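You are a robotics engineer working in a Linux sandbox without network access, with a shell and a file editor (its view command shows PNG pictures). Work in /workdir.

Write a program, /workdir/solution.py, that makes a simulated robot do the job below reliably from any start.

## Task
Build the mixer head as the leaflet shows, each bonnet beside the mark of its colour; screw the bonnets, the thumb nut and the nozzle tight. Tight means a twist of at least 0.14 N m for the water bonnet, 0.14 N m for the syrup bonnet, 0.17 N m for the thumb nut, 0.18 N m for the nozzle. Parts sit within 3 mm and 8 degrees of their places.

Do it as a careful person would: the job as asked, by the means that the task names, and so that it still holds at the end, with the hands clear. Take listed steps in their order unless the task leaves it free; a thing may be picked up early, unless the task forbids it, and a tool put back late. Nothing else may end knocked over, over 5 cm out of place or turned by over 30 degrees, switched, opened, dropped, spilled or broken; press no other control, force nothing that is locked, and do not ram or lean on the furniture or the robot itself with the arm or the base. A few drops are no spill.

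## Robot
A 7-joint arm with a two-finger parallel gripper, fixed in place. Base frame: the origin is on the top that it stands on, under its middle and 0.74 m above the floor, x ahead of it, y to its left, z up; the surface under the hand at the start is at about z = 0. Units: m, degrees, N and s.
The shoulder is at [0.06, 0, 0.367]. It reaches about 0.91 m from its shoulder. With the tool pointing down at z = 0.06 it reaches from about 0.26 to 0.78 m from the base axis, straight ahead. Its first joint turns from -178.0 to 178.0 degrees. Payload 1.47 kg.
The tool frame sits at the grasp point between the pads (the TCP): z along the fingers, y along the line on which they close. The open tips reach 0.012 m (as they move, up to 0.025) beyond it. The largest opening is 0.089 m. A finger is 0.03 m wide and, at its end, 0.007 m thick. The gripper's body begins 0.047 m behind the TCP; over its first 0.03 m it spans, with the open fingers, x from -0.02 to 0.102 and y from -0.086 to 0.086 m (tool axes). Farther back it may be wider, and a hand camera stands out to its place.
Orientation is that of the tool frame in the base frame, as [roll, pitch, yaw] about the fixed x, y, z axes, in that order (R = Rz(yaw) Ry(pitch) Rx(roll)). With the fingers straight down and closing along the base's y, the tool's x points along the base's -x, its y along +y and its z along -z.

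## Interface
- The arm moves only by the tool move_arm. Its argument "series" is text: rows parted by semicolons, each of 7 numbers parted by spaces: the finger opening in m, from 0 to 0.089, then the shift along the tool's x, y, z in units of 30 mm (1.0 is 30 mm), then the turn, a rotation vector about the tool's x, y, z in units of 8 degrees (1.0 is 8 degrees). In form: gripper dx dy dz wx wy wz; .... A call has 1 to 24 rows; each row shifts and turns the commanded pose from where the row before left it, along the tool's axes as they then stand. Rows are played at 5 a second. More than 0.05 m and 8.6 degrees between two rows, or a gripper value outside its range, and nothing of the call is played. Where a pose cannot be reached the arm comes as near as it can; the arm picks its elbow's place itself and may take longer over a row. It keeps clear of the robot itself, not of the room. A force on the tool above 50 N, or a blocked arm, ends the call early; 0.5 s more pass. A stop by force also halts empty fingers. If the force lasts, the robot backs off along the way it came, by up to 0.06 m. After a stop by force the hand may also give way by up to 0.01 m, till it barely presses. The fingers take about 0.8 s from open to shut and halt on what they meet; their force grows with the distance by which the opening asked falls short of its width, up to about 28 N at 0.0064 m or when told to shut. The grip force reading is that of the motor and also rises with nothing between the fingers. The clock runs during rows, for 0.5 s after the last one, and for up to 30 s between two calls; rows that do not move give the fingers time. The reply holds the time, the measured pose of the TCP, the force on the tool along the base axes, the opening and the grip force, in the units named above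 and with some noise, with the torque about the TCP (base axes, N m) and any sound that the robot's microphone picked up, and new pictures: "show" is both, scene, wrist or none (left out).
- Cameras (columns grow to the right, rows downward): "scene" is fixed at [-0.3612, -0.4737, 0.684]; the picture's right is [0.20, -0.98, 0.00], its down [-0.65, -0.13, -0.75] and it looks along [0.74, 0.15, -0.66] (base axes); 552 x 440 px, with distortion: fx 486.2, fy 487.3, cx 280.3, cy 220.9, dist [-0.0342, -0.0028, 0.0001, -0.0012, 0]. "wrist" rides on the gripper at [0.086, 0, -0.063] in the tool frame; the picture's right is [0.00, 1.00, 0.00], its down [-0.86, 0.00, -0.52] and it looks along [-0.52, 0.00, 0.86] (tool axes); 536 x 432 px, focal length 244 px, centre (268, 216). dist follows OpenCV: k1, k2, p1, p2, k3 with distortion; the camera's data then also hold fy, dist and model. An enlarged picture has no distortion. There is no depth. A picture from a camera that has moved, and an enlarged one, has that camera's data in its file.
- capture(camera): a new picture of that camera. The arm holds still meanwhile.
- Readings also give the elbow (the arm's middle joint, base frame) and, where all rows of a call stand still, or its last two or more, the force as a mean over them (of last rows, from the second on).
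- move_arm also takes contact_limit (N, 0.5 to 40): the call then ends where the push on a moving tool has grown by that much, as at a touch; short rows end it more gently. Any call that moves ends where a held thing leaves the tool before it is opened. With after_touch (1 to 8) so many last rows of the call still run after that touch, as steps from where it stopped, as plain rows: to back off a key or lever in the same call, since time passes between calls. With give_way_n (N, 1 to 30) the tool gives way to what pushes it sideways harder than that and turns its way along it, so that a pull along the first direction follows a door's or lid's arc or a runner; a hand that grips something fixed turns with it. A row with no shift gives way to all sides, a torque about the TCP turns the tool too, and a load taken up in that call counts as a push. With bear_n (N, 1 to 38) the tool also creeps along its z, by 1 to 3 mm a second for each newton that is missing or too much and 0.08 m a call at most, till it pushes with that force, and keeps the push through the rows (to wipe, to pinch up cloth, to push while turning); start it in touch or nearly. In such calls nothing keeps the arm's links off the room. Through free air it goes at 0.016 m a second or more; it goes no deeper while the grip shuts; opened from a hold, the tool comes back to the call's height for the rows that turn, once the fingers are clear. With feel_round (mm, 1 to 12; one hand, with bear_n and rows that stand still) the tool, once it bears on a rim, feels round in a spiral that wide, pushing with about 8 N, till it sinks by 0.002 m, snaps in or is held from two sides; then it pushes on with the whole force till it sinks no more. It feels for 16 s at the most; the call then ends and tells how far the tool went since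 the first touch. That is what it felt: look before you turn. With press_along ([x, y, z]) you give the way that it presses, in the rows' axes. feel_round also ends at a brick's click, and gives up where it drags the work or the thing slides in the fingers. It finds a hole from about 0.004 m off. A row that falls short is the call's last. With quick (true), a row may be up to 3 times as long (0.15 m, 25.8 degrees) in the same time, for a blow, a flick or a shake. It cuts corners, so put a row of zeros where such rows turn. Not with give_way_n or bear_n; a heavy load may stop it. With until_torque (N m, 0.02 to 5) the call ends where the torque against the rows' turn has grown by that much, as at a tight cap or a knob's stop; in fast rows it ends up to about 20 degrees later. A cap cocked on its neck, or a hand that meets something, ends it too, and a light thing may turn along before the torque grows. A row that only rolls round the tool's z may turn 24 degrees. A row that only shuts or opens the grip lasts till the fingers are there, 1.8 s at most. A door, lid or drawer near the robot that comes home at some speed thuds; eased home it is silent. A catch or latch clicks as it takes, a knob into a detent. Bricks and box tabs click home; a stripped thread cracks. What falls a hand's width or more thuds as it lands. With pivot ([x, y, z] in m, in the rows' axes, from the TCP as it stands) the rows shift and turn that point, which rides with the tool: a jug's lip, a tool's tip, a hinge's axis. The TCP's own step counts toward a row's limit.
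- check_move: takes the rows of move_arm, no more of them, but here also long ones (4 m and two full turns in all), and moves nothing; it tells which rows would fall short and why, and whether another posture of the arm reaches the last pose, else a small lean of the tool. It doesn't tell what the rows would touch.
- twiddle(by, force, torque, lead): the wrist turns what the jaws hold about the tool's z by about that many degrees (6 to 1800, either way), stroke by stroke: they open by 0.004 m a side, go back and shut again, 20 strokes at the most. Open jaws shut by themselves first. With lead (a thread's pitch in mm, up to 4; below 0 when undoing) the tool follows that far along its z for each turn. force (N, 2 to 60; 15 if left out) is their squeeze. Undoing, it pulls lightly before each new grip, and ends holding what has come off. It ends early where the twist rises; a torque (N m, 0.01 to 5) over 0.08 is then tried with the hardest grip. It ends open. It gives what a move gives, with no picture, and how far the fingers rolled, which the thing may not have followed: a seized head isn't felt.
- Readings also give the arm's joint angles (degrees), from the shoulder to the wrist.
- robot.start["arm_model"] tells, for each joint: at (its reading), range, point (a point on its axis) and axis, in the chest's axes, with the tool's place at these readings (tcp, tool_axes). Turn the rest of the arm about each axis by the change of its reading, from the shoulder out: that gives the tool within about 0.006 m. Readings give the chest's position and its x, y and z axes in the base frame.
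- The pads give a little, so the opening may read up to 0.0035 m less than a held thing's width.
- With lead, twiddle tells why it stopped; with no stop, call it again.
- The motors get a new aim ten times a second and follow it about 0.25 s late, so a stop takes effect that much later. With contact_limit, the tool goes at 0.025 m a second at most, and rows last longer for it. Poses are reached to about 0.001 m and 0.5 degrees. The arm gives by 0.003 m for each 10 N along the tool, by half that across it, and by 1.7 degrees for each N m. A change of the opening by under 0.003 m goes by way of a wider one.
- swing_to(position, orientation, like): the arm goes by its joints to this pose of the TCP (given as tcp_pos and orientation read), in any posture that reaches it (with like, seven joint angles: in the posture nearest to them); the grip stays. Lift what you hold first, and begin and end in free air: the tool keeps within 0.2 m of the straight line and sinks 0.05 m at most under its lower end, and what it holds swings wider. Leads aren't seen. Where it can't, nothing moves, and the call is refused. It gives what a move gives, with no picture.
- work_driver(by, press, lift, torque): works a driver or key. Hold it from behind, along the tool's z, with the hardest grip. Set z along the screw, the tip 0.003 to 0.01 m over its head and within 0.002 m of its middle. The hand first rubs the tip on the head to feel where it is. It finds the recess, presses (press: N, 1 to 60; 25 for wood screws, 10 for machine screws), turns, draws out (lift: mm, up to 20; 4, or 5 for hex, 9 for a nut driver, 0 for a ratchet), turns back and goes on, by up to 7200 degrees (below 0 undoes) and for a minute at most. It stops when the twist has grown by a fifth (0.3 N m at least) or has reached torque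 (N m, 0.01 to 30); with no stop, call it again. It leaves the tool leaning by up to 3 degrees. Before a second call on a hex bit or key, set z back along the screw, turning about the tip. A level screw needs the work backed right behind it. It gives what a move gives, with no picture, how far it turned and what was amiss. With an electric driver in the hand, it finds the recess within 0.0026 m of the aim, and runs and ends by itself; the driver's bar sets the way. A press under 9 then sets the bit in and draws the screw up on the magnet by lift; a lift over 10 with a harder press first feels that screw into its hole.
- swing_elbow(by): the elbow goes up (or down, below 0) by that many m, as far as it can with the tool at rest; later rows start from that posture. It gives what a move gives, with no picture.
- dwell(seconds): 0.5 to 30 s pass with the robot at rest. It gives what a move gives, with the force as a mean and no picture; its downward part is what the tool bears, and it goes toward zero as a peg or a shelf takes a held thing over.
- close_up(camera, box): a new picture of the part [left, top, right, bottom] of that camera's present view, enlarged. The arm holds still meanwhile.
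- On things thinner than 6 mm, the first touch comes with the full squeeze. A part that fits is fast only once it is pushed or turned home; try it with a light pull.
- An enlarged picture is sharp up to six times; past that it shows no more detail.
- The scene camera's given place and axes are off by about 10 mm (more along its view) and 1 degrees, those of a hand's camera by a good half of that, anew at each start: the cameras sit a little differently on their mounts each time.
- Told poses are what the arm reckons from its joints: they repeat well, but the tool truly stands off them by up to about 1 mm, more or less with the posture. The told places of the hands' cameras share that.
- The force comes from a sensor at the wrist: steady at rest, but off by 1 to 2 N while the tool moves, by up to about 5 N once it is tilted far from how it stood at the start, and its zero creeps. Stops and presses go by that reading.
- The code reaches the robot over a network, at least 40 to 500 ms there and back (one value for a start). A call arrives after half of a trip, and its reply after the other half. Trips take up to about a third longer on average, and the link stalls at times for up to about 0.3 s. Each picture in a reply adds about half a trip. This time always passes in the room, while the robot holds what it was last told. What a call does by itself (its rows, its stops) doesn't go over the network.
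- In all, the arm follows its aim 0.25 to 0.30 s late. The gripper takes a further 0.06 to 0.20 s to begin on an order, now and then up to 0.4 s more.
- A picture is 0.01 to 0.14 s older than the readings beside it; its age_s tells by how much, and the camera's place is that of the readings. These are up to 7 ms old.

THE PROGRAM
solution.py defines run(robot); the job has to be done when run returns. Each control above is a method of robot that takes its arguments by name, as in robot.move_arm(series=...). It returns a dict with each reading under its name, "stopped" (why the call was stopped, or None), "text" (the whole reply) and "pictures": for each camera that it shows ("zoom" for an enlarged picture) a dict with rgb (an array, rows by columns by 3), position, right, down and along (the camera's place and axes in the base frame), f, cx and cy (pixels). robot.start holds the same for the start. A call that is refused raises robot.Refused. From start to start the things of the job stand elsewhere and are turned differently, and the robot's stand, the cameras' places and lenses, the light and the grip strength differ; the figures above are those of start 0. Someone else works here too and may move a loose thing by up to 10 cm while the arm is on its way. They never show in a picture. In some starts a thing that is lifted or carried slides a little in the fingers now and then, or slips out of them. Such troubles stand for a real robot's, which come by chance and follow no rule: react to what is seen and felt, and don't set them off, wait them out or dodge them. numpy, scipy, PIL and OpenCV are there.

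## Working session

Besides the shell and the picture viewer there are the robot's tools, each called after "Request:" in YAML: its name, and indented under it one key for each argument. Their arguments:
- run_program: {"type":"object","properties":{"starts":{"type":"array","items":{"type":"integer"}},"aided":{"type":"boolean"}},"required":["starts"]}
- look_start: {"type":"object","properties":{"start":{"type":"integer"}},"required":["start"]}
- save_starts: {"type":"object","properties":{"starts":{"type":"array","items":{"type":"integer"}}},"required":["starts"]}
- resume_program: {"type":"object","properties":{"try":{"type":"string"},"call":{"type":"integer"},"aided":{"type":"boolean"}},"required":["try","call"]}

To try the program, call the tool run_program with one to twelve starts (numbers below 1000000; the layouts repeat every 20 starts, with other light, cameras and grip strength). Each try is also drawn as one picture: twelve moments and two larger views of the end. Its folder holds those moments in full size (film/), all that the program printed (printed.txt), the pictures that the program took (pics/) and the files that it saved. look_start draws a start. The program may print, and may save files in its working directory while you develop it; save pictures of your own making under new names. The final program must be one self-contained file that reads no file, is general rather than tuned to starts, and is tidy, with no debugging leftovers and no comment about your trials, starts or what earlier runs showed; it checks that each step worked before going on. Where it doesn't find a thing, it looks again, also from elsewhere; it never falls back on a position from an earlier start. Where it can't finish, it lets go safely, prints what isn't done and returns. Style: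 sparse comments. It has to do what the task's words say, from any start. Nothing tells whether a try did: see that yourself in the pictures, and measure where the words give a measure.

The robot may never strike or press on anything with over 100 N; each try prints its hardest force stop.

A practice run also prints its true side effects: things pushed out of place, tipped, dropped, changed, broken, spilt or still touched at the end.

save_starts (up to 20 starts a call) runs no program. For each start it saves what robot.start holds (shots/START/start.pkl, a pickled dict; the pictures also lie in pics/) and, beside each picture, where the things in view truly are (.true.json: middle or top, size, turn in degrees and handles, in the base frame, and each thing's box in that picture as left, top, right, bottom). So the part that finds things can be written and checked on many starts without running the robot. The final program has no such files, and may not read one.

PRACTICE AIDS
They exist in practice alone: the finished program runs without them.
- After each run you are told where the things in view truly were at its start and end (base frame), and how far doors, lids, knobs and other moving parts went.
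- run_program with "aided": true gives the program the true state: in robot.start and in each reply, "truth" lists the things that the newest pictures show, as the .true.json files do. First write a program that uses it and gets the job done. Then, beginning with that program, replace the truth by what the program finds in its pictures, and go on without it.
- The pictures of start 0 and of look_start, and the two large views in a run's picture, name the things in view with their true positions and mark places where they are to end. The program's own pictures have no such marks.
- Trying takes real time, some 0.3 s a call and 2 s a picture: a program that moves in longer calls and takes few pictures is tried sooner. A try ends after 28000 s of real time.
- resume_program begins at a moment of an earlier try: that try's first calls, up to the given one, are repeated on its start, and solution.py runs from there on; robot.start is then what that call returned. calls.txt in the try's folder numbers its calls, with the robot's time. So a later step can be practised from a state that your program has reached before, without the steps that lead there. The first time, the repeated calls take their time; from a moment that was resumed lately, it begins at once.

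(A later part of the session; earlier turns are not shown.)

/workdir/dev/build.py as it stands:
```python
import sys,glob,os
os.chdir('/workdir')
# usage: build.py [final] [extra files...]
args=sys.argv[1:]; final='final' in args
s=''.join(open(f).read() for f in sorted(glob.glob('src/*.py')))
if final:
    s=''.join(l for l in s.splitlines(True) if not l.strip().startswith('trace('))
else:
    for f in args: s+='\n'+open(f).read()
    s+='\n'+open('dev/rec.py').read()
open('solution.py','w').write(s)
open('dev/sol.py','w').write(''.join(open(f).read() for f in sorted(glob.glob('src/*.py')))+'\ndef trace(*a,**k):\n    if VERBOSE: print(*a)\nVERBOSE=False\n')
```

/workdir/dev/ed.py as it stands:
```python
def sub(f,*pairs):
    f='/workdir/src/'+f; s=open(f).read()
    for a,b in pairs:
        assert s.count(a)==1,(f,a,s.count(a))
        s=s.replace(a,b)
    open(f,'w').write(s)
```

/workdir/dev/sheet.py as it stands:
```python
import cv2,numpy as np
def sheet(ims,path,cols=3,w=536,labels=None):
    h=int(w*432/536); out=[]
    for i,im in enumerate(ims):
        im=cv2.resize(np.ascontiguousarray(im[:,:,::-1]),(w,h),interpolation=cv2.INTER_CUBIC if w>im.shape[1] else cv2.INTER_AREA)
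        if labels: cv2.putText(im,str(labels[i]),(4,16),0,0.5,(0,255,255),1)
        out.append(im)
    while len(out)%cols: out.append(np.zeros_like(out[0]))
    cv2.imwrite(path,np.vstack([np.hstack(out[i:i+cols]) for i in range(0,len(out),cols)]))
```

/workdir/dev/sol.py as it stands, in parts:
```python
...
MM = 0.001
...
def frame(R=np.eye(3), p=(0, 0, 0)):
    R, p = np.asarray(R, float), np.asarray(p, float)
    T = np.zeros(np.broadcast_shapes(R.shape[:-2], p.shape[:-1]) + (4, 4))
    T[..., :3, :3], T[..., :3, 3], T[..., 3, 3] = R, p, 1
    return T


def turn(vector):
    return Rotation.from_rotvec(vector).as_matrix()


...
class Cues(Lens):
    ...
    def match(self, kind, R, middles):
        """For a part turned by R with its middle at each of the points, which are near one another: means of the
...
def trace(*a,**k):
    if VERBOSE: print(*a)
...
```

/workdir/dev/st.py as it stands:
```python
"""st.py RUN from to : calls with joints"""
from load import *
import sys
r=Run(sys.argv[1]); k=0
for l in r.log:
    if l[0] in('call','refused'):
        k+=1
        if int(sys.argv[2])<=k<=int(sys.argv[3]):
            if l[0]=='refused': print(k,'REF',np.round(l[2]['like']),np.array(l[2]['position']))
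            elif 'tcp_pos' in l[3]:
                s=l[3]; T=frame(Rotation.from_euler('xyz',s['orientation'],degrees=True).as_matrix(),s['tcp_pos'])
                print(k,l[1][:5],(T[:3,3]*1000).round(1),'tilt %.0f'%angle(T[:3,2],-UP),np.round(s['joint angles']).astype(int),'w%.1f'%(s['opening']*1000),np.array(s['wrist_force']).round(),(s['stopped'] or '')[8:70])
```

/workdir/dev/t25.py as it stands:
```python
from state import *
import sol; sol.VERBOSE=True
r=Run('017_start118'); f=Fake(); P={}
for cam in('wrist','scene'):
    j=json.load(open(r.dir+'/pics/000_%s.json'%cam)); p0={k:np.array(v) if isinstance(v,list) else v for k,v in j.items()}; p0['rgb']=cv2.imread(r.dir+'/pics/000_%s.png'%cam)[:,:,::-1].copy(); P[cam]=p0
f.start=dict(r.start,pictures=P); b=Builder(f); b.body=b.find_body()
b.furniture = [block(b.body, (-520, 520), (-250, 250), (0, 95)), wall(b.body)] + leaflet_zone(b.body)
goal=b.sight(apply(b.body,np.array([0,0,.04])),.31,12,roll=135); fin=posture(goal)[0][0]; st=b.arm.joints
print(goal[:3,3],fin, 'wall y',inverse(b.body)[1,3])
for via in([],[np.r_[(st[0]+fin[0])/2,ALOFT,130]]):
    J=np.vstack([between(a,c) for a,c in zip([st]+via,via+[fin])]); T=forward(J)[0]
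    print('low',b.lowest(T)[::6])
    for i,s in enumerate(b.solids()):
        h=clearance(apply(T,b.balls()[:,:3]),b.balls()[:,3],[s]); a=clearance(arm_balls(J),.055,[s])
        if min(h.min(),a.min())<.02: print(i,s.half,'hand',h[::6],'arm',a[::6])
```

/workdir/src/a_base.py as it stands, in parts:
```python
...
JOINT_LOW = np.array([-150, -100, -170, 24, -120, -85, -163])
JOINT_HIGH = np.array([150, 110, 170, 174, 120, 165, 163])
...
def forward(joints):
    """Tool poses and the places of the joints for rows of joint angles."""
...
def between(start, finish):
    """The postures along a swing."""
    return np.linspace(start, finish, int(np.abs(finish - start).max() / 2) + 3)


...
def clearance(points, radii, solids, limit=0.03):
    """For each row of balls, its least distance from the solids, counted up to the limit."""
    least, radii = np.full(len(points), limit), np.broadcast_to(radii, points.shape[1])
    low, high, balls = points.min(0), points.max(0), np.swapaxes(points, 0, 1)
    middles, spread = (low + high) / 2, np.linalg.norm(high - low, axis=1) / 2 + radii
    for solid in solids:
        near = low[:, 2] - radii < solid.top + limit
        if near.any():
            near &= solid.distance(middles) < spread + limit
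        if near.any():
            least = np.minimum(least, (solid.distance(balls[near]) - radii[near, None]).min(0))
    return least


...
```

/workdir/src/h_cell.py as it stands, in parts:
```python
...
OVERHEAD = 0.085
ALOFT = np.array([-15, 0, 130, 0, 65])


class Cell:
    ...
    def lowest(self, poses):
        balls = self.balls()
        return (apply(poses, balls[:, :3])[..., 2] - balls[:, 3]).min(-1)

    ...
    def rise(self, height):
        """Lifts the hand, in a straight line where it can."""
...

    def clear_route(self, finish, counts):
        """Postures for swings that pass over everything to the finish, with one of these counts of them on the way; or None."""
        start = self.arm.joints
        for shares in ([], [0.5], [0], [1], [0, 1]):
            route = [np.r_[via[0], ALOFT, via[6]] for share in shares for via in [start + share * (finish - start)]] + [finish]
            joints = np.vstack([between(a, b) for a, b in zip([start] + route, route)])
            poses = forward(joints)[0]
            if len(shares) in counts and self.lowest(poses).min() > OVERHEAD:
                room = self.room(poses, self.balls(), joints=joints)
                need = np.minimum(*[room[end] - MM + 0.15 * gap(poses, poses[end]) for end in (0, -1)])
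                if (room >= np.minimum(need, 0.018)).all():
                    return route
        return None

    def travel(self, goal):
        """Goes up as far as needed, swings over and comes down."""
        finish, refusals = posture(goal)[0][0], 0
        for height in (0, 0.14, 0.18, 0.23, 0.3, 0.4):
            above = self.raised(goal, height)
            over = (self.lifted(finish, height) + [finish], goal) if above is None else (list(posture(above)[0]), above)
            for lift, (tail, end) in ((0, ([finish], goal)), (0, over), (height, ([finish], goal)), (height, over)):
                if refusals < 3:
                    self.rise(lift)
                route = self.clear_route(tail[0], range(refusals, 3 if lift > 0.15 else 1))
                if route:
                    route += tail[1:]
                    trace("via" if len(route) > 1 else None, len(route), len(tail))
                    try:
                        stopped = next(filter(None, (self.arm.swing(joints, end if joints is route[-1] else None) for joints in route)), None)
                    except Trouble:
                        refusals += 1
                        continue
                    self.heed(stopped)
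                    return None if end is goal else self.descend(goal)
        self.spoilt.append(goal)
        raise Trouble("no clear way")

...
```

```bash
cd /workdir/dev && python3 - <<'EOF'
from ed import sub
sub('h_cell.py',
('''ALOFT = np.array([-15, 0, 130, 0, 65])
''','''ALOFT = np.array([-15, 0, 130, 0, 65])
DETOURS = np.random.default_rng(0).normal(size=(200, 7)) * [30, 30, 20, 30, 20, 30, 0] * np.linspace(0.3, 1.3, 200)[:, None]
'''),
('''    def clear_route(self, finish, counts):
        """Postures for swings that pass over everything to the finish, with one of these counts of them on the way; or None."""
        start = self.arm.joints
        for shares in ([], [0.5], [0], [1], [0, 1]):
            route = [np.r_[via[0], ALOFT, via[6]] for share in shares for via in [start + share * (finish - start)]] + [finish]
            joints = np.vstack([between(a, b) for a, b in zip([start] + route, route)])
            poses = forward(joints)[0]
            if len(shares) in counts and self.lowest(poses).min() > OVERHEAD:
''','''    def clear_route(self, finish, choices):
        """Postures for swings that pass over everything to the finish, or None; the choices begin with the plainest."""
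        start = self.arm.joints
        ways = [[np.r_[via[0], ALOFT, via[6]] for share in shares for via in [start + share * (finish - start)]]
                for shares in ([], [0.5], [0], [1], [0, 1])]
        ways += [[via] for via in (start + finish) / 2 + DETOURS if ((via > JOINT_LOW) & (via < JOINT_HIGH)).all()]
        for route in [way + [finish] for way in ways[choices]]:
            joints = np.vstack([between(a, b) for a, b in zip([start] + route, route)])
            poses = forward(joints)[0]
            if self.lowest(poses).min() > OVERHEAD:
'''),
('''                if refusals < 3:
                    self.rise(lift)
                route = self.clear_route(tail[0], range(refusals, 3 if lift > 0.15 else 1))
''','''                if refusals > 3:
                    break
                self.rise(lift)
                route = self.clear_route(tail[0], slice(refusals, 1 if lift < 0.15 else 5 if lift < 0.35 else None))
'''))
sub('a_base.py',('''    least, radii = np.full(len(points), limit), np.broadcast_to(radii, points.shape[1])
''','''    least, radii = np.full(len(points), limit), np.broadcast_to(radii, points.shape[1])
    if not len(points):
        return least
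'''))
EOF
python3 build.py; cat t19.py | head -40; cat >> t25.py <<'EOF'
import time; t=time.time(); print(b.clear_route(fin,slice(0,None)),time.time()-t)
EOF
OMP_NUM_THREADS=1 python3 t25.py | tail -2; sed -n '/===== piston/,$p' ../runs/017_start117/trace.txt | sed -n '12,60p' | cut -c1-140
```

```text
from state import *
import sol
sol.VERBOSE=True
def dry(b):
    def setq(q,T): b.arm.state=dict(b.arm.state,**{'joint angles':list(q),'tcp_pos':T[:3,3],'orientation':Rotation.from_matrix(T[:3,:3]).as_euler('xyz',degrees=True)}); b.arm.aim=T
    def swing(q,goal=None): T=forward(q)[0][0]; print('  swing',q.round(),T[:3,3]); setq(q,T)
    def line(T,**k): print('  line',T[:3,3]); setq(posture(T)[0][0],T)
    b.arm.swing,b.arm.line=swing,line
if __name__=='__main__':
    for name,call,seat in (('015_start100',268,7),('015_start108',275,7)):
        r,b,S=builder(name,call); dry(b); t=[t for t in b.things if t.kind is SYRUP][0]; stop,tg=b.plan(t,S[seat]); b.travel(moved(stop.tool,stop.way)); print('back'); b.travel(b.sight(b.body[:3,3],.3))
    r,b,S=builder('015_start102',779); dry(b); b.travel(b.sight(b.body[:3,3],.3))
    for q in ([-80,-36,0,156,10,72,-144],[-74,-35,-6,155,8,70,-138],[-76,-29,-5,151,10,67,-130]): print(clearance(arm_balls(np.array([q],float)),.055,STAND,.1))
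10 [0.36 0.17 0.03] hand [ 0.03  0.02 -0.03 -0.03 -0.02  0.02  0.03  0.03  0.03  0.03  0.03  0.03  0.03  0.03] arm [0.03 0.03 0.03 0.03 0.01 0.03 0.03 0.03 0.03 0.03 0.03 0.03 0.03 0.03]
[array([ 91.75,  31.18, -63.65,  94.17,  17.01,  84.18, 135.36]), array([ 35.31,  20.39,   0.  , 100.51, -11.15,  70.23, 140.12])] 0.06022334098815918
[161 p63 256s] found piston 0.63 [621.35 392.46   7.28] 85.00
[165 p65 266s] inspect piston 0.72 [-1.22 -0.    0.51] tilt 85.05 z 5.92
[166 p66 266s] plan piston inf None None
[166 p66 266s] plan spring inf None None
[166 p66 266s] plan piston 4.01 0.00 park 0
[170 p68 290s] inspect piston 0.81 [-0.35 -0.65  0.12] tilt 0.13 z 0.12
[171 p69 290s] plan piston 4.01 0.00 park 0
[174 p70 295s] hover piston 0.80 [0.07 0.18 0.  ]
[178 p70 302s] shut 0.00 [-0.15  0.2  -0.27] [ 0.   0.1 -0.1]
[180 p71 305s] hold piston 0.63 0.62  [ 0.36 -0.05 -0.  ] 0.00 open 16.00
[184 p72 312s] hold piston 0.72 0.71  [-0.   -0.02 -0.04] 0.00 open 16.00
[187 p72 317s] parked piston 1.24
[194 p74 328s] inspect piston 0.93 [ 0.2  -0.03  0.15] tilt 0.16 z 0.24
[195 p75 328s] plan piston 0.39 0.00 None
[198 p76 334s] hover piston 0.83 [ 0.25 -0.08  0.  ]
[202 p76 340s] shut 0.00 [ 0.73  0.38 -0.2 ] [ 0.   0.  -0.2]
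[204 p77 343s] hold piston 0.72 0.70  [ 0.26 -0.05  0.  ] 0.00 open 16.00
[208 p78 349s] hold piston 0.57 0.57  [ 0.   -0.07  0.02] 0.00 open 16.00
[209 p79 349s] body [0.3  0.08 0.83]
[211 p79 356s] sunk 38.94 of 38.00 [0. 0.] [-0.39 -0.02] [-0.4  0.1 -0.5]
[214 p80 360s] body [0.3  0.05 0.49]
[214 p80 360s] seated piston 0.74 0.74 [ 0.   -0.25 36.  ] 0.00
[214 p80 360s] ===== piston
[218 p82 365s] inspect piston 0.80 [ 0.36 -0.34  0.35] tilt 85.25 z 6.34
[219 p83 365s] plan piston inf None None
[219 p83 365s] plan spring inf None None
[219 p83 365s] TROUBLE piston no grip was found for the piston
[224 p85 387s] inspect piston 0.69 [ 0.1   0.27 -0.55] tilt 84.96 z 5.68
[225 p86 387s] plan piston inf None None
[225 p86 387s] plan spring inf None None
[225 p86 387s] TROUBLE piston no grip was found for the piston
[230 p88 407s] inspect piston 0.76 [-0.06  0.03 -0.09] tilt 84.86 z 5.54
[231 p89 407s] plan piston inf None None
[231 p89 407s] plan spring inf None None
[231 p89 407s] TROUBLE piston no grip was found for the piston
[236 p91 428s] inspect piston 0.74 [0.07 0.16 0.12] tilt 85.02 z 5.72
[237 p92 428s] plan piston inf None None
[237 p92 428s] plan spring inf None None
[237 p92 428s] TROUBLE piston no grip was found for the piston
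[242 p94 447s] inspect piston 0.81 [ 0.2  -0.38 -0.49] tilt 84.82 z 5.16
[243 p95 447s] plan piston inf None None
[243 p95 447s] plan spring inf None None
[243 p95 447s] TROUBLE piston no grip was found for the piston
[248 p97 469s] inspect piston 0.71 [0.13 0.49 0.12] tilt 84.95 z 5.32
[249 p98 469s] plan piston inf None None
[249 p98 469s] plan spring inf None None
[249 p98 469s] TROUBLE piston no grip was found for the piston
[254 p100 490s] inspect piston 0.76 [-0.54 -0.31  1.03] tilt 85.52 z 6.56
[255 p101 490s] plan piston inf None None
```

```bash
cd /workdir/dev && cat pics.py; python3 pics.py 017_start117 64 65 86 87; sed -n '/===== spring/,$p' ../runs/017_start119/trace.txt | sed -n '10,50p' | cut -c1-140
```

```text
"""pics.py run i j k.. : pictures with the poses traced right after them"""
from load import *
import sys
r=Run(sys.argv[1]); ims=[]; lab=[]; K={k.name:k.shape for k in KINDS}; K['body']=VALVE
idx=[]
for a in sys.argv[2:]:
    if '-' in a: x,y=map(int,a.split('-')); idx+=range(x,y+1)
    else: idx.append(int(a))
for i in idx:
    v=r.view(i); im=v.rgb.copy(); t=str(i)
    for d in r.data:
        if 'pose' in d[2] and d[1] not in('found','parked') and (d[3]==i or d[1]=='inspect' and d[3]==i+1):
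            s=K[d[2]['kind']]; P=d[2]['pose']; dots(v,apply(P,s.outline(P,v.eye,9*v.pixel(P[:3,3]))[:,:3]),im=im); t+=' '+d[1]
    ims.append(im); lab.append(t)
n=len(ims); cols=4 if n>9 else min(n,3)
sheet(ims,'/workdir/tmp/a.png',cols,340 if n>9 else 420,lab)
[196 p61 358s] shut -0.30 [-0.13 -0.16  0.38] [-0.3 -0.1  0.6]
[198 p62 362s] hold spring 0.44 0.45  [0. 0. 0.] 0.00 open 13.70
[201 p63 365s] hold spring 0.43 0.43  [0. 0. 0.] 0.00 open 13.70
[202 p64 365s] body [0.11 0.   0.34]
[204 p64 371s] sunk 70.56 of 71.30 [0. 0.] [ 0.77 -0.43] [-0.3 -0.1  1.6]
[207 p65 375s] body [ 0.   -0.23  0.24]
[207 p65 375s] seated spring 0.44 0.48 [ 0.5  0.5 72.3] 0.00
[207 p65 375s] ===== spring
[211 p67 384s] inspect spring 0.43 [-1. -1.  0.] tilt 90.00 z 6.76
[212 p68 384s] plan spring 14.74 90.00 None
[217 p69 396s] hover spring 0.34 [ 2. -6.  0.]
[217 p69 396s] TROUBLE spring the spring is not where it was
[223 p71 408s] inspect spring 0.46 [0. 0. 0.] tilt 90.00 z 6.76
[224 p72 408s] plan spring 14.74 90.00 None
[229 p73 421s] hover spring 0.34 [ 2.5 -6.5  0. ]
[229 p73 421s] TROUBLE spring the spring is not where it was
[235 p75 433s] inspect spring 0.46 [0. 0. 0.] tilt 90.00 z 6.76
[236 p76 433s] plan spring 14.74 90.00 None
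[241 p77 445s] hover spring 0.34 [ 2.5 -5.5  0. ]
[241 p77 445s] TROUBLE spring the spring is not where it was
[247 p79 458s] inspect spring 0.45 [0. 0. 0.] tilt 90.00 z 6.76
[248 p80 458s] plan spring 14.74 90.00 None
[253 p81 470s] hover spring 0.34 [ 2.5 -6.   0. ]
[253 p81 470s] TROUBLE spring the spring is not where it was
[259 p83 483s] inspect spring 0.44 [1. 0. 0.] tilt 90.00 z 6.76
[260 p84 483s] plan spring 14.30 90.00 None
[265 p85 496s] hover spring 0.34 [ 2. -6.  0.]
[265 p85 496s] TROUBLE spring the spring is not where it was
[271 p87 508s] inspect spring 0.45 [-1.  0.  0.] tilt 90.00 z 6.76
[272 p88 508s] plan spring 14.74 90.00 None
[277 p89 521s] hover spring 0.33 [ 2.5 -6.5  0. ]
[277 p89 521s] TROUBLE spring the spring is not where it was
[283 p91 533s] inspect spring 0.45 [0. 0. 0.] tilt 90.00 z 6.76
[284 p92 533s] plan spring 14.74 90.00 None
[289 p93 546s] hover spring 0.33 [ 2.  -5.5  0. ]
[289 p93 546s] TROUBLE spring the spring is not where it was
[295 p95 558s] inspect spring 0.45 [0. 0. 0.] tilt 90.00 z 6.76
[296 p96 558s] plan spring 14.27 90.00 None
[301 p97 570s] hover spring 0.34 [ 2.5 -6.   0. ]
[301 p97 570s] TROUBLE spring the spring is not where it was
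[307 p99 583s] inspect spring 0.43 [0. 1. 0.] tilt 90.00 z 6.76
```

View /workdir/tmp/a.png

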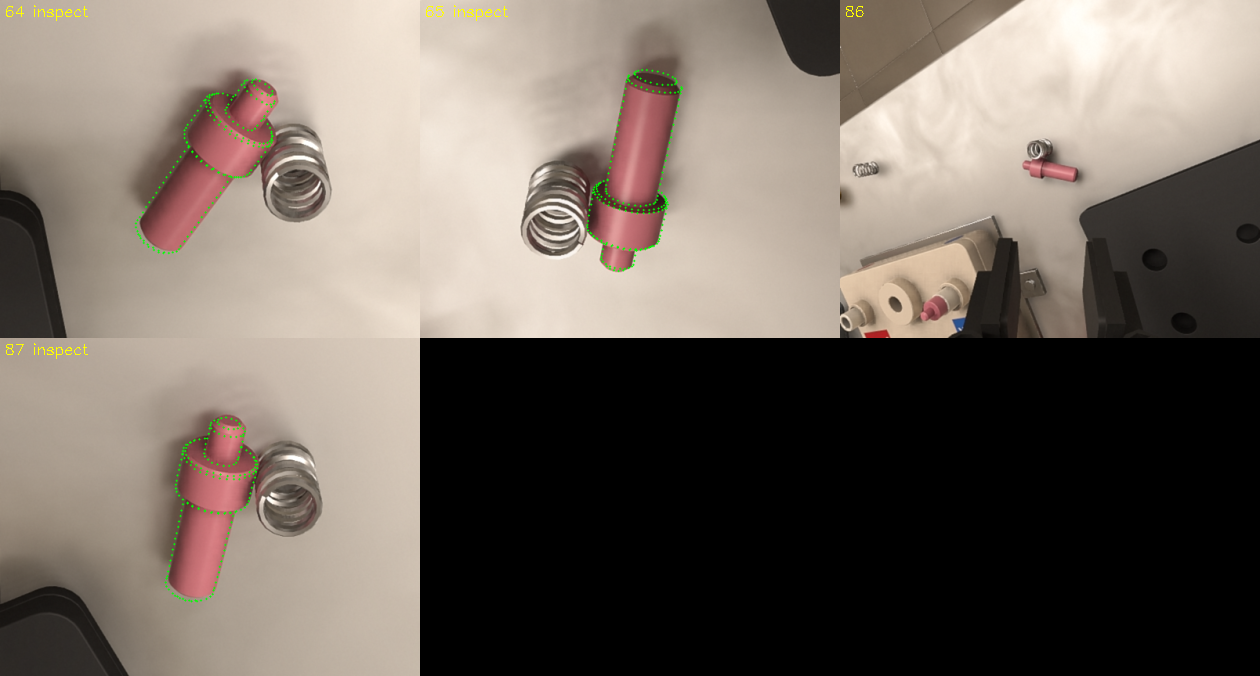

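```bash
cd /workdir/dev && sed -n '/===== spring/,$p' ../runs/017_start119/trace.txt | sed -n '1,10p' | cut -c1-140; python3 st.py 017_start119 174 180; python3 pics.py 017_start119 54 55 57 66 67 69; python3 - <<'EOF'
import pickle
log=pickle.load(open('/workdir/runs/017_start119/log.pkl','rb')); k=0; last=None
for l in log:
    if l[0] in('call','refused'): k+=1
    if l[0]=='call' and 'truth' in l[3] and 160<k<230:
        v=[(t['centre'],t['yaw']) for t in l[3]['truth'] if t['name']=='spring' and t['centre'][0]>.65]
        if v and v!=last: print(k,v); last=v
    if l[0]=='data' and l[2].get('kind')=='spring' and 160<k<230:
        P=l[2]['pose']; print('   ',k,l[1],((P[:3,3]+.01*P[:3,2])*1000).round(1),P[:3,2].round(2))
EOF
```

```text
[164 p53 301s] ===== spring
[168 p55 310s] inspect spring 0.45 [0. 1. 0.] tilt 90.00 z 6.76
[169 p56 310s] plan spring 10.26 90.00 None
[174 p57 320s] hover spring 0.31 [ 0.5 -0.5  0. ]
[178 p57 328s] shut -3.30 [0.28 0.22 2.83] [-1.2 -0.6  4. ]
[179 p57 330s] TROUBLE spring the fingers did not close on the spring as they should
[186 p59 342s] inspect spring 0.67 [0. 0. 0.] tilt 0.00 z 0.00
[187 p60 342s] plan spring 0.95 0.00 None
[192 p61 351s] hover spring 0.55 [1. 0. 0.]
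[196 p61 358s] shut -0.30 [-0.13 -0.16  0.38] [-0.3 -0.1  0.6]
175 move_ [672.7  68.7  84.6] tilt 15 [ 8 59 -1 65 -2 70 79] w24.4 [-0. -0.  1.] 
176 move_ [672.1  68.4  36.6] tilt 15 [ 8 64 -1 64 -2 66 79] w24.4 [ 0. -0.  1.] 
177 move_ [671.7  68.4  30.5] tilt 15 [ 8 65 -1 63 -2 66 79] w24.4 [ 0. -0.  0.] 
178 move_ [672.9  68.7  32.7] tilt 15 [ 8 65 -1 63 -2 66 79] w10.7 [-1. -1.  4.] 
179 move_ [671.6  68.2  30.7] tilt 15 [ 8 65 -1 64 -2 66 79] w24.4 [ 0. -0.  0.] 
180 move_ [671.6  68.2  30.7] tilt 15 [ 8 65 -1 64 -2 66 79] w24.4 [ 0. -0.  1.] 
161 [([0.665, 0.075, 0.007], 21.0)]
    168 inspect [663.6  74.4   6.8] [-0.34  0.94  0.  ]
    174 hover [664.1  73.9   6.8] [ 0.34 -0.94 -0.  ]
178 [([0.663, 0.075, 0.007], 20.0)]
    186 inspect [497.4 258.3  10. ] [0. 0. 1.]
    192 hover [498.4 258.3  10. ] [0. 0. 1.]
    198 hold [498.6 257.8  70. ] [-0.  0.  1.]
    201 hold [614.8 123.2  98.9] [0. 0. 1.]
    207 seated [615.  123.7  82.5] [ 0. -0.  1.]
    211 inspect [662.6  73.4   6.8] [-0.28  0.96  0.  ]
    217 hover [664.6  67.4   6.8] [ 0.28 -0.96 -0.  ]
    223 inspect [662.6  73.4   6.8] [-0.28  0.96  0.  ]
    229 hover [665.1  66.9   6.8] [ 0.28 -0.96 -0.  ]
```

View /workdir/tmp/a.png

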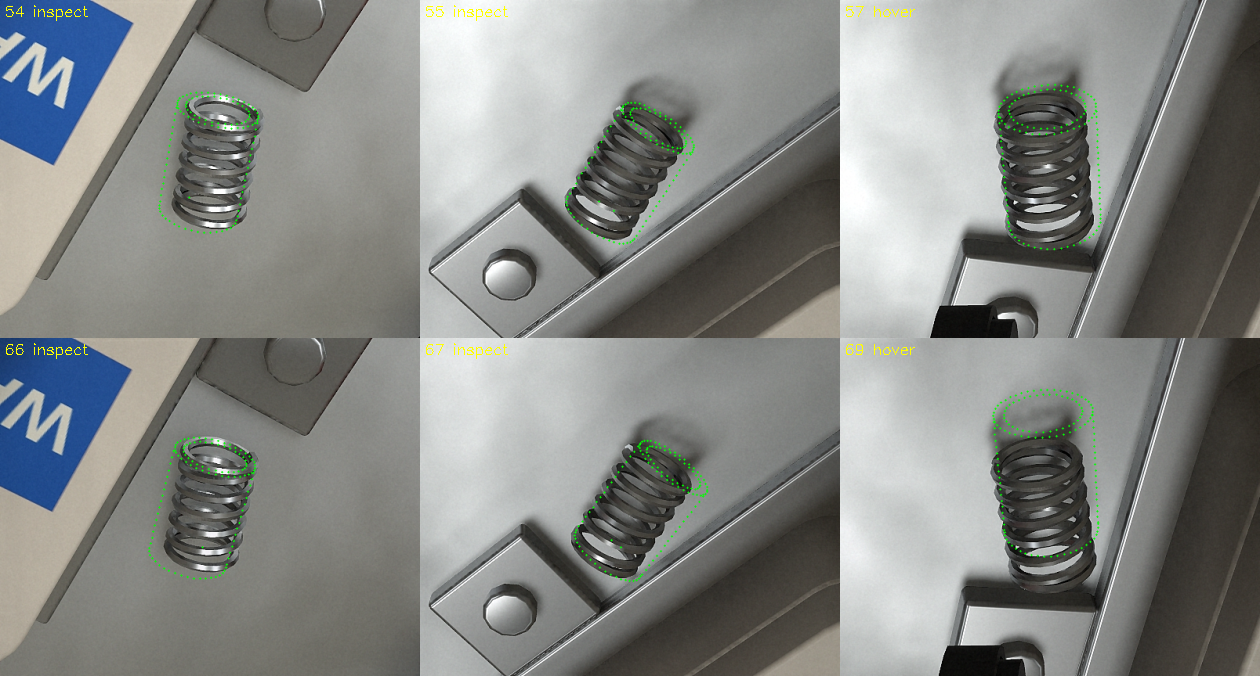

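```bash
cd /workdir/dev
for s in 102 114 119 100 111; do echo "# $s"; grep -h "=====\|sunk\|peck" ../runs/017_start$s/trace.txt | awk '/=====/{h=$0;n=0;next} /sunk/{s=$0;n=0;next} {if(n==0){print h; print s}; n++; print}' | sed 's/^\[[0-9]* p[0-9]* [0-9]*s\] //; s/  */ /g' | cut -c1-90; done; grep -B4 -A4 "met something" ../runs/017_start115/trace.txt | cut -c1-130; python3 st.py 017_start115 209 213
```

```text
# 102
===== sleeve
sunk 49.84 of 33.00 [0. 0.] [0.12 0.35] [-0.3 0.5 0.4]
peck 49.84 of 33.00 [-0.06 -0.67] [-0.08 -1.75] [-0.1 0.4 0.5]
peck 33.24 of 33.00 [0.01 0.04] [-0.18 0.65] [-0.4 0.5 -0.2]
===== spring
sunk 79.33 of 71.30 [0. 0.] [-0.21 0.04] [-0.2 0.5 0.5]
peck 79.23 of 71.30 [ 0.61 -0.02] [1.39 0.04] [-0.3 0.2 0.6]
peck 79.33 of 71.30 [-0.14 -0.03] [-1.41 -0.46] [0.1 0.4 0.6]
peck 79.23 of 71.30 [0.89 0.21] [1.79 0.54] [-0.1 0.3 0.3]
peck 71.23 of 71.30 [-0.2 -0.16] [-0.11 -1.06] [-0.1 0.5 3. ]
===== water bonnet
sunk 50.08 of 45.20 [0. 0.] [ 0.01 -0.34] [0.1 0.8 0.1]
peck 45.87 of 45.20 [-0. 0.67] [0.21 0.86] [0. 1. 0.2]
===== syrup bonnet
sunk 49.83 of 45.20 [0. 0.] [ 1.23 -1.64] [-0.5 0.6 1.5]
peck 44.53 of 45.20 [-0.62 0.82] [ 0.03 -0.04] [ 1.5 -2.2 0.3]
===== coil
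sunk 78.24 of 40.00 [0. 0.] [0.5 0.42] [-0.3 1.1 0.2]
peck 78.74 of 40.00 [-0.5 -0.46] [-0.5 -0.18] [0.2 1.6 0.4]
peck 78.54 of 40.00 [ 0.5 -0.64] [ 0.5 -0.28] [-0.3 0.9 0.3]
peck 78.24 of 40.00 [-0.5 0.57] [-0.2 0.32] [ 0.4 1.2 -0.6]
peck 80.04 of 40.00 [-0.15 -0.87] [-0.9 -1.48] [0. 1.1 0.5]
peck 78.74 of 40.00 [ 0.63 -0.69] [ 0.8 -0.08] [-0.2 0.9 0.4]
peck 80.14 of 40.00 [ 0.16 -1.3 ] [-0.1 -1.38] [-0.1 1. 0.3]
peck 40.34 of 40.00 [-0.37 1.04] [-0. 0.22] [-0.1 0.9 0.6]
===== yoke
sunk 90.18 of 72.00 [0. 0.] [ 0.08 -0.76] [-0.1 0.8 0.9]
peck 72.48 of 72.00 [-0.04 0.63] [0.28 0.94] [0. 0.5 0. ]
===== thumb nut
sunk 89.05 of 81.10 [0. 0.] [ 0.47 -0.34] [0. 0.6 0.1]
peck 87.75 of 81.10 [-0.48 0.42] [-0.53 1.16] [0. 0.8 0.1]
peck 88.94 of 81.10 [-0.22 -0.37] [-0.03 -0.24] [0. 0.3 0.6]
peck 88.85 of 81.10 [-0.85 -0.07] [-0.63 -0.64] [0. 0.6 0.6]
peck 82.65 of 81.10 [-0.11 0.79] [-0.43 2.46] [ 0.2 2.2 -0.3]
===== nozzle
sunk 52.45 of 49.00 [0. 0.] [-0.17 -0.06] [ 0.2 0.6 -1. ]
peck 50.14 of 49.00 [0.59 0.03] [0.23 0.94] [-0.3 1.1 0.2]
# 114
===== sleeve
sunk 49.75 of 33.00 [0. 0.] [0.48 0.2 ] [-0.2 0.1 -0.1]
peck 33.45 of 33.00 [-0.49 -0.35] [-0.52 -0.5 ] [ 0. 0.1 -0.2]
===== water bonnet
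sunk 51.06 of 45.20 [0. 0.] [0.45 0.45] [-1.2 0.5 1.3]
peck 51.47 of 45.20 [-0.48 -0.47] [-0.25 -0.95] [-1.2 0.3 1.4]
peck 51.18 of 45.20 [-0.36 0.24] [-0.65 0.05] [-1.3 0.4 1.5]
peck 51.02 of 45.20 [ 0.64 -0.16] [ 0.95 -0.35] [-1.1 0.6 1.3]
peck 51.32 of 45.20 [-0.15 0.1 ] [-0.85 0.45] [-1.3 0.4 1.3]
peck 51.24 of 45.20 [ 0.6 -0.43] [ 0.65 -0.45] [-1.3 0.4 1.3]
peck 51.34 of 45.20 [-0.03 0.01] [0.45 0.25] [-1.3 0.6 1.4]
peck 51.14 of 45.20 [-0.24 1.13] [-0.45 1.15] [-1.4 0.5 1.2]
===== thumb nut
sunk 88.37 of 81.10 [0. 0.] [-0.11 0.03] [-1.2 0. 0.4]
peck 79.97 of 81.10 [-0.45 -0.01] [-1.01 -0.67] [-0.7 -0.3 -1.5]
# 119
===== sleeve
sunk 50.16 of 33.00 [0. 0.] [ 0.42 -0.41] [-0.1 0. 0.6]
peck 50.26 of 33.00 [-0.46 0.46] [-0.48 0.79] [-0.2 0.1 0.7]
peck 49.97 of 33.00 [-0.24 -0.42] [-0.68 0.29] [-0.3 0.4 0.9]
peck 50.16 of 33.00 [ 0.72 -0.1 ] [ 1.12 -0.81] [-0.2 0.3 0.8]
peck 49.76 of 33.00 [0.3 0.86] [-0.18 1.39] [-0.3 0. 0.9]
peck 49.97 of 33.00 [ 0.49 -0.02] [ 0.72 -0.31] [-0.2 0.2 0.7]
peck 49.97 of 33.00 [-0.61 -0.35] [-0.28 -0.61] [0. 0.2 0.7]
peck 49.86 of 33.00 [0.33 0.88] [-0.48 0.29] [0.2 0.4 0.6]
peck 49.67 of 33.00 [1.16 1.05] [1.62 1.99] [0.1 0. 0.6]
peck 49.56 of 33.00 [0.52 0.28] [0.92 0.79] [-0.2 0.3 1.2]
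peck 50.27 of 33.00 [-0.95 -1.25] [-1.18 -2.41] [-0.2 0. 0.7]
peck 49.77 of 33.00 [-0.63 -0.42] [-0.78 -0.21] [0.1 0.3 0.7]
peck 50.36 of 33.00 [-0.18 -1.6 ] [-0.38 -1.91] [-0.1 0.1 0.9]
peck 49.77 of 33.00 [0.6 0.9] [0.62 1.39] [ 0. -0.2 1. ]
peck 49.57 of 33.00 [0.49 0.26] [0.92 0.09] [-0.2 0.3 1. ]
peck 50.06 of 33.00 [-1.46 -0.91] [-1.48 -0.51] [-0.4 0.2 1.2]
# 100
===== sleeve
sunk 48.95 of 33.00 [0. 0.] [ 0.5 -0.14] [-0.6 0.3 0.8]
peck 33.25 of 33.00 [-0.5 0.32] [-0.7 -0.04] [-0.6 0.2 0.2]
===== diffuser
sunk 49.94 of 40.00 [0. 0.] [-0.22 0.06] [-1.1 0.4 0.2]
peck 50.74 of 40.00 [ 0.61 -0.03] [0.68 0.26] [-1.1 0.3 0.2]
peck 51.39 of 40.00 [-0.03 -0.9 ] [-0.12 -1.14] [-1. 0.5 0.3]
peck 40.71 of 40.00 [-0.21 0.87] [0.28 0.46] [-0.9 0.3 0.9]
# 111
===== sleeve
sunk 49.96 of 33.00 [0. 0.] [0.94 0.43] [-0.3 -0.4 0.3]
peck 50.17 of 33.00 [-0.72 -0.22] [-1.06 -0.17] [-0.6 -0.8 0.2]
peck 50.07 of 33.00 [ 0.17 -0.03] [ 0.04 -0.77] [-0.1 -0.3 -0.2]
peck 33.77 of 33.00 [0.06 0.62] [-0.06 1.23] [-0.6 -0.4 -0.3]
[203 p68 332s] inspect spring 0.54 [1. 0. 0.] tilt 0.00 z 0.00
[204 p69 332s] plan spring 2.16 30.00 None
[209 p70 340s] hover spring 0.41 [-1.5 -0.5  0. ]
[212 p70 345s]    stop: stopped in row 4: the force on the tool changed by as much as was asked; the commanded pose now lies on th
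[212 p70 345s] TROUBLE spring the hand met something on its way to the spring
[219 p72 355s] inspect spring 0.53 [-2. -1.  0.] tilt 0.00 z 0.00
[220 p73 355s] plan spring 2.21 15.00 None
[225 p74 364s] hover spring 0.56 [0.  0.5 0. ]
[229 p74 370s] shut 0.40 [-0.03  0.51  0.89] [-0.1 -0.3  0.5]
210 move_ [260.5 -29.1  83. ] tilt 30 [ -5   9   4 157 -13  44  -5] w24.4 [-0.  0. -0.] 
211 move_ [260.6 -29.6  35.4] tilt 30 [ -1  21  -1 155 -14  34  -3] w24.4 [0. 0. 0.] 
212 move_ [260.4 -29.4  33.2] tilt 30 [ -1  21  -2 155 -15  34  -3] w24.4 [0. 0. 0.] in row 4: the force on the tool changed by as much as was aske
213 move_ [260.3 -29.4  33.3] tilt 30 [ -1  21  -2 155 -15  34  -3] w24.4 [-0. -0.  0.] 
```

```bash
cd /workdir/dev && python3 - <<'EOF'
import pickle,glob,re,collections
c=collections.Counter()
for d in sorted(glob.glob('/workdir/runs/01[57]_start*')):
    for l in pickle.load(open(d+'/log.pkl','rb')):
        if l[0]=='call' and l[3].get('stopped'): c[re.sub(r'[\d.]+','#',l[3]['stopped'])]+=1
for k,v in c.most_common(): print(v,k[:330])
EOF
python3 pics.py 017_start119 30-35; sed -n '/===== sleeve/,/===== piston/p' ../runs/017_start119/trace.txt | grep -v "peck\|stop:" | cut -c1-120 | tail -22
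```

```text
177 stopped in row #: the force on the tool changed by as much as was asked; the commanded pose now lies on the row's line, as far along as the tool got
74 the twist at the wrist rose to the torque asked for
20 stopped in row #: it sank and bears again, or is held from two sides; the commanded pose is now the measured one
5 stopped in row #: the held thing left the tool; the commanded pose is now the measured one
4 the held thing left the tool; the commanded pose is now the measured one
3 stopped in row #: the force on the tool passed its limit at # N (the readings are from after the stop); the commanded pose is now the measured one
1 stopped in row #: the arm was blocked (forearm on something outside); the commanded pose is now the measured one
[57 p24 112s] hold sleeve 0.42 0.41  [ 0.   -0.   -0.02] 0.00 open 17.60
[58 p25 112s] body [ 0.49 -0.24  0.29]
[60 p25 118s] sunk 33.13 of 33.00 [0. 0.] [ 0.08 -0.05] [0.2 0.6 0. ]
[63 p26 123s] body [ 0.12 -0.16  0.4 ]
[63 p26 123s] seated sleeve 0.64 0.63 [-0.25  0.5  29.  ] 0.00
[63 p26 123s] ===== sleeve
[67 p28 131s] inspect sleeve 0.74 [-0.27 -0.03  0.37] tilt 0.03 z 0.37
[68 p29 131s] plan sleeve 1.21 0.00 None
[73 p30 140s] hover sleeve 0.71 [-0.06 -0.29 -0.  ]
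[77 p30 147s] shut 0.10 [0.18 0.33 0.57] [-0.1  0.3  0.5]
[79 p31 150s] hold sleeve 0.48 0.46  [-1.06 -0.01 -0.  ] 0.00 open 18.10
[84 p32 158s] hold sleeve 0.42 0.41  [ 0.   -0.04 -0.02] 0.00 open 18.10
[85 p33 158s] body [ 0.15 -0.08  0.19]
[87 p33 162s] sunk 50.16 of 33.00 [0. 0.] [ 0.42 -0.41] [-0.1  0.   0.6]
[102 p33 193s] TROUBLE sleeve the sleeve would not go in
[105 p34 197s] hold sleeve 0.29 0.41 SLID [ 1.58  0.04 -0.1 ] 7.93 open 18.10
[109 p35 202s] hold sleeve 0.39 0.39  [ 0. -0.  0.] 0.00 open 18.10
[110 p36 202s] body [ 0.08 -0.1   0.17]
[112 p36 208s] sunk 33.33 of 33.00 [0. 0.] [-0.18  0.41] [-0.2  0.   0.4]
[115 p37 213s] body [-0.23 -0.23  0.16]
[115 p37 213s] seated sleeve 0.68 0.68 [ 0.25 -0.   28.  ] 0.00
[115 p37 213s] ===== piston
```

View /workdir/tmp/a.png

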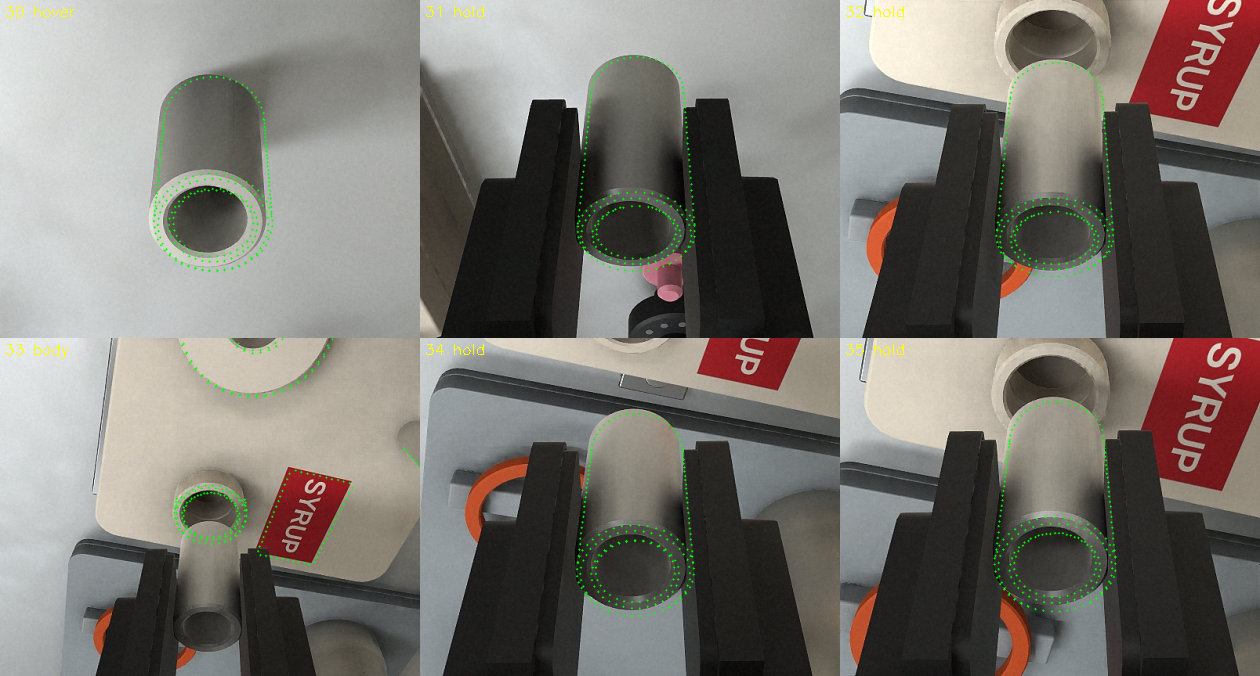

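```bash
cd /workdir/dev && cat > t26.py <<'EOF'
from load import *
import sys,re
pose=lambda p,o: frame(Rotation.from_euler('xyz',o,degrees=True).as_matrix(),p)
E=[]
for d in sorted(glob.glob('/workdir/runs/%s_start*'%sys.argv[1])):
    log=pickle.load(open(d+'/log.pkl','rb')); cmd=None; k=0; err={}; C={}
    for l in log:
        if l[0] in('call','refused'): k+=1
        if l[0]!='call': continue
        if l[1]=='swing_to': cmd=pose(l[2]['position'],l[2]['orientation'])
        elif l[1]=='move_arm' and cmd is not None:
            for row in l[2]['series'].split(';'):
                v=np.array(row.split(),float); cmd=cmd@frame(turn(np.radians(8*v[4:])),v[1:4]*.03)
        if 'tcp_pos' in l[3]:
            T=pose(l[3]['tcp_pos'],l[3]['orientation']); s=l[3]['stopped'] or ''
            if cmd is not None: err[k]=(T-cmd)[:2,3]/MM; C[k]=cmd[:2,3]/MM
            if "row's line" in s: cmd=cmd.copy(); cmd[2,3]=T[2,3]
            elif s or l[1]=='twiddle': cmd=T
    for l in open(d+'/trace.txt'):
        m=re.match(r'\[(\d+) p(\d+) (\d+)s\] (peck)',l)
        if m: c=int(m[1]); E.append(np.c_[err[c],err[c-1],C[c]-C[c-1]])
E=np.vstack(E); print(len(E),E.std(0),np.linalg.lstsq(E[:,1:],E[:,0],rcond=None)[0],np.corrcoef(E.T)[0])
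EOF
OMP_NUM_THREADS=1 python3 t26.py 017; sed -n 1,70p ../src/e_shapes.py
```

```text
116 [0.56 0.47 1.1 ] [0.77 0.04] [ 1.    0.58 -0.28]


# ---------------------------------------------------------------- the parts' shapes

BOARD, RAIL = 12.0, 20.0


class Shape:
    """What is common to the parts; a part's frame has its origin at the foot and z up as it is to be fitted."""

    marks = np.zeros((0, 6))

    def seen(self, points, eye):
        rays = unit(eye - points)
        steps = np.r_[0.3 * MM, 0.8 * MM, np.arange(1.5 * MM, np.hypot(self.height, 2 * self.radius), 2 * MM)]
        return ~self.contains(points[:, None] + steps[:, None] * rays[:, None]).any(1)

    def outline(self, pose, eye, step, marked=False):
        """Points and tangents, in the part's frame, of the edges that show from the eye; step is their spacing."""
        eye = apply(inverse(pose), eye)
        curves = np.vstack([self.curves(eye, step), self.marks if marked else Shape.marks])
        return curves[self.seen(curves[:, :3], eye)]

    @property
    def middle(self):
        return UP * self.height / 2


class Round(Shape):
    """A turned part, from its outer and inner profile as heights and radii in mm; marks are lines on its surface."""

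    def __init__(self, outer, inner=(), marks=()):
        self.marks = in_metres(Shape.marks, *marks)
        self.outer, self.inner = np.array(outer) * MM, np.array(inner).reshape(-1, 2) * MM
        self.height, self.radius = self.outer[-1, 0], self.outer[:, 1].max()
        self.spins = span(0, 345, 15)
        self.hull = np.vstack([ring(0, 0, z, r, 12)[:, :3] for z, r in self.outer[np.diff(self.outer[:, 1], prepend=0) >= 0]])
        self.rings, self.drums = [], []
        for (z0, r0), (z1, r1) in zip(outer, outer[1:]):
            if z1 - z0 > 2:
                merged = self.drums and abs(self.drums[-1][0] - r0) < 1.5
                radius, low, _ = self.drums.pop() if merged else (0, max(0, z0 - 1.2), 0)
                self.drums.append((max(radius, r0, r1), low, min(outer[-1][0], z1 + (2 if z1 + 2 >= outer[-1][0] else 0.6))))
        for profile in (self.outer, self.inner):
            if len(profile):
                slopes = heading(np.vstack([[0, 1], np.abs(np.diff(profile, axis=0)), [0, 1]]))
                self.rings += [corner for corner, bend in zip(profile, np.diff(slopes)) if abs(bend) > 20]

    def solids(self, pose):
        return [drum(pose, 0, 0, *sizes) for sizes in self.drums]

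    def contains(self, p):
        z, r = p[..., 2], np.hypot(p[..., 0], p[..., 1])
        bore = np.interp(z, *self.inner.T, left=-1, right=-1) if len(self.inner) else -1
        return (z > 2e-5) & (z < self.height - 2e-5) & (r < np.interp(z, *self.outer.T) - 5e-5) & (r > bore + 5e-5)

    def curves(self, eye, step):
        curves = [ring(0, 0, z, r, int(2 * np.pi * r / step) + 4) for z, r in self.rings]
        for (z0, r0), (z1, r1) in zip(self.outer, self.outer[1:]):
            if z1 - z0 > 2 * MM:
                lean = (r0 + (r1 - r0) * (eye[2] - z0) / (z1 - z0)) / max(np.hypot(*eye[:2]), 1e-6)
                for side in (-1, 1) if abs(lean) < 1 else ():
                    way = about("z", heading(eye) + side * np.degrees(np.arccos(lean)))[:, 0]
                    curves.append(stroke(way * r0 + UP * z0, way * r1 + UP * z1, step))
        return np.vstack(curves)


class Plate(Shape):
    """A flat bar with holes along its x."""
```

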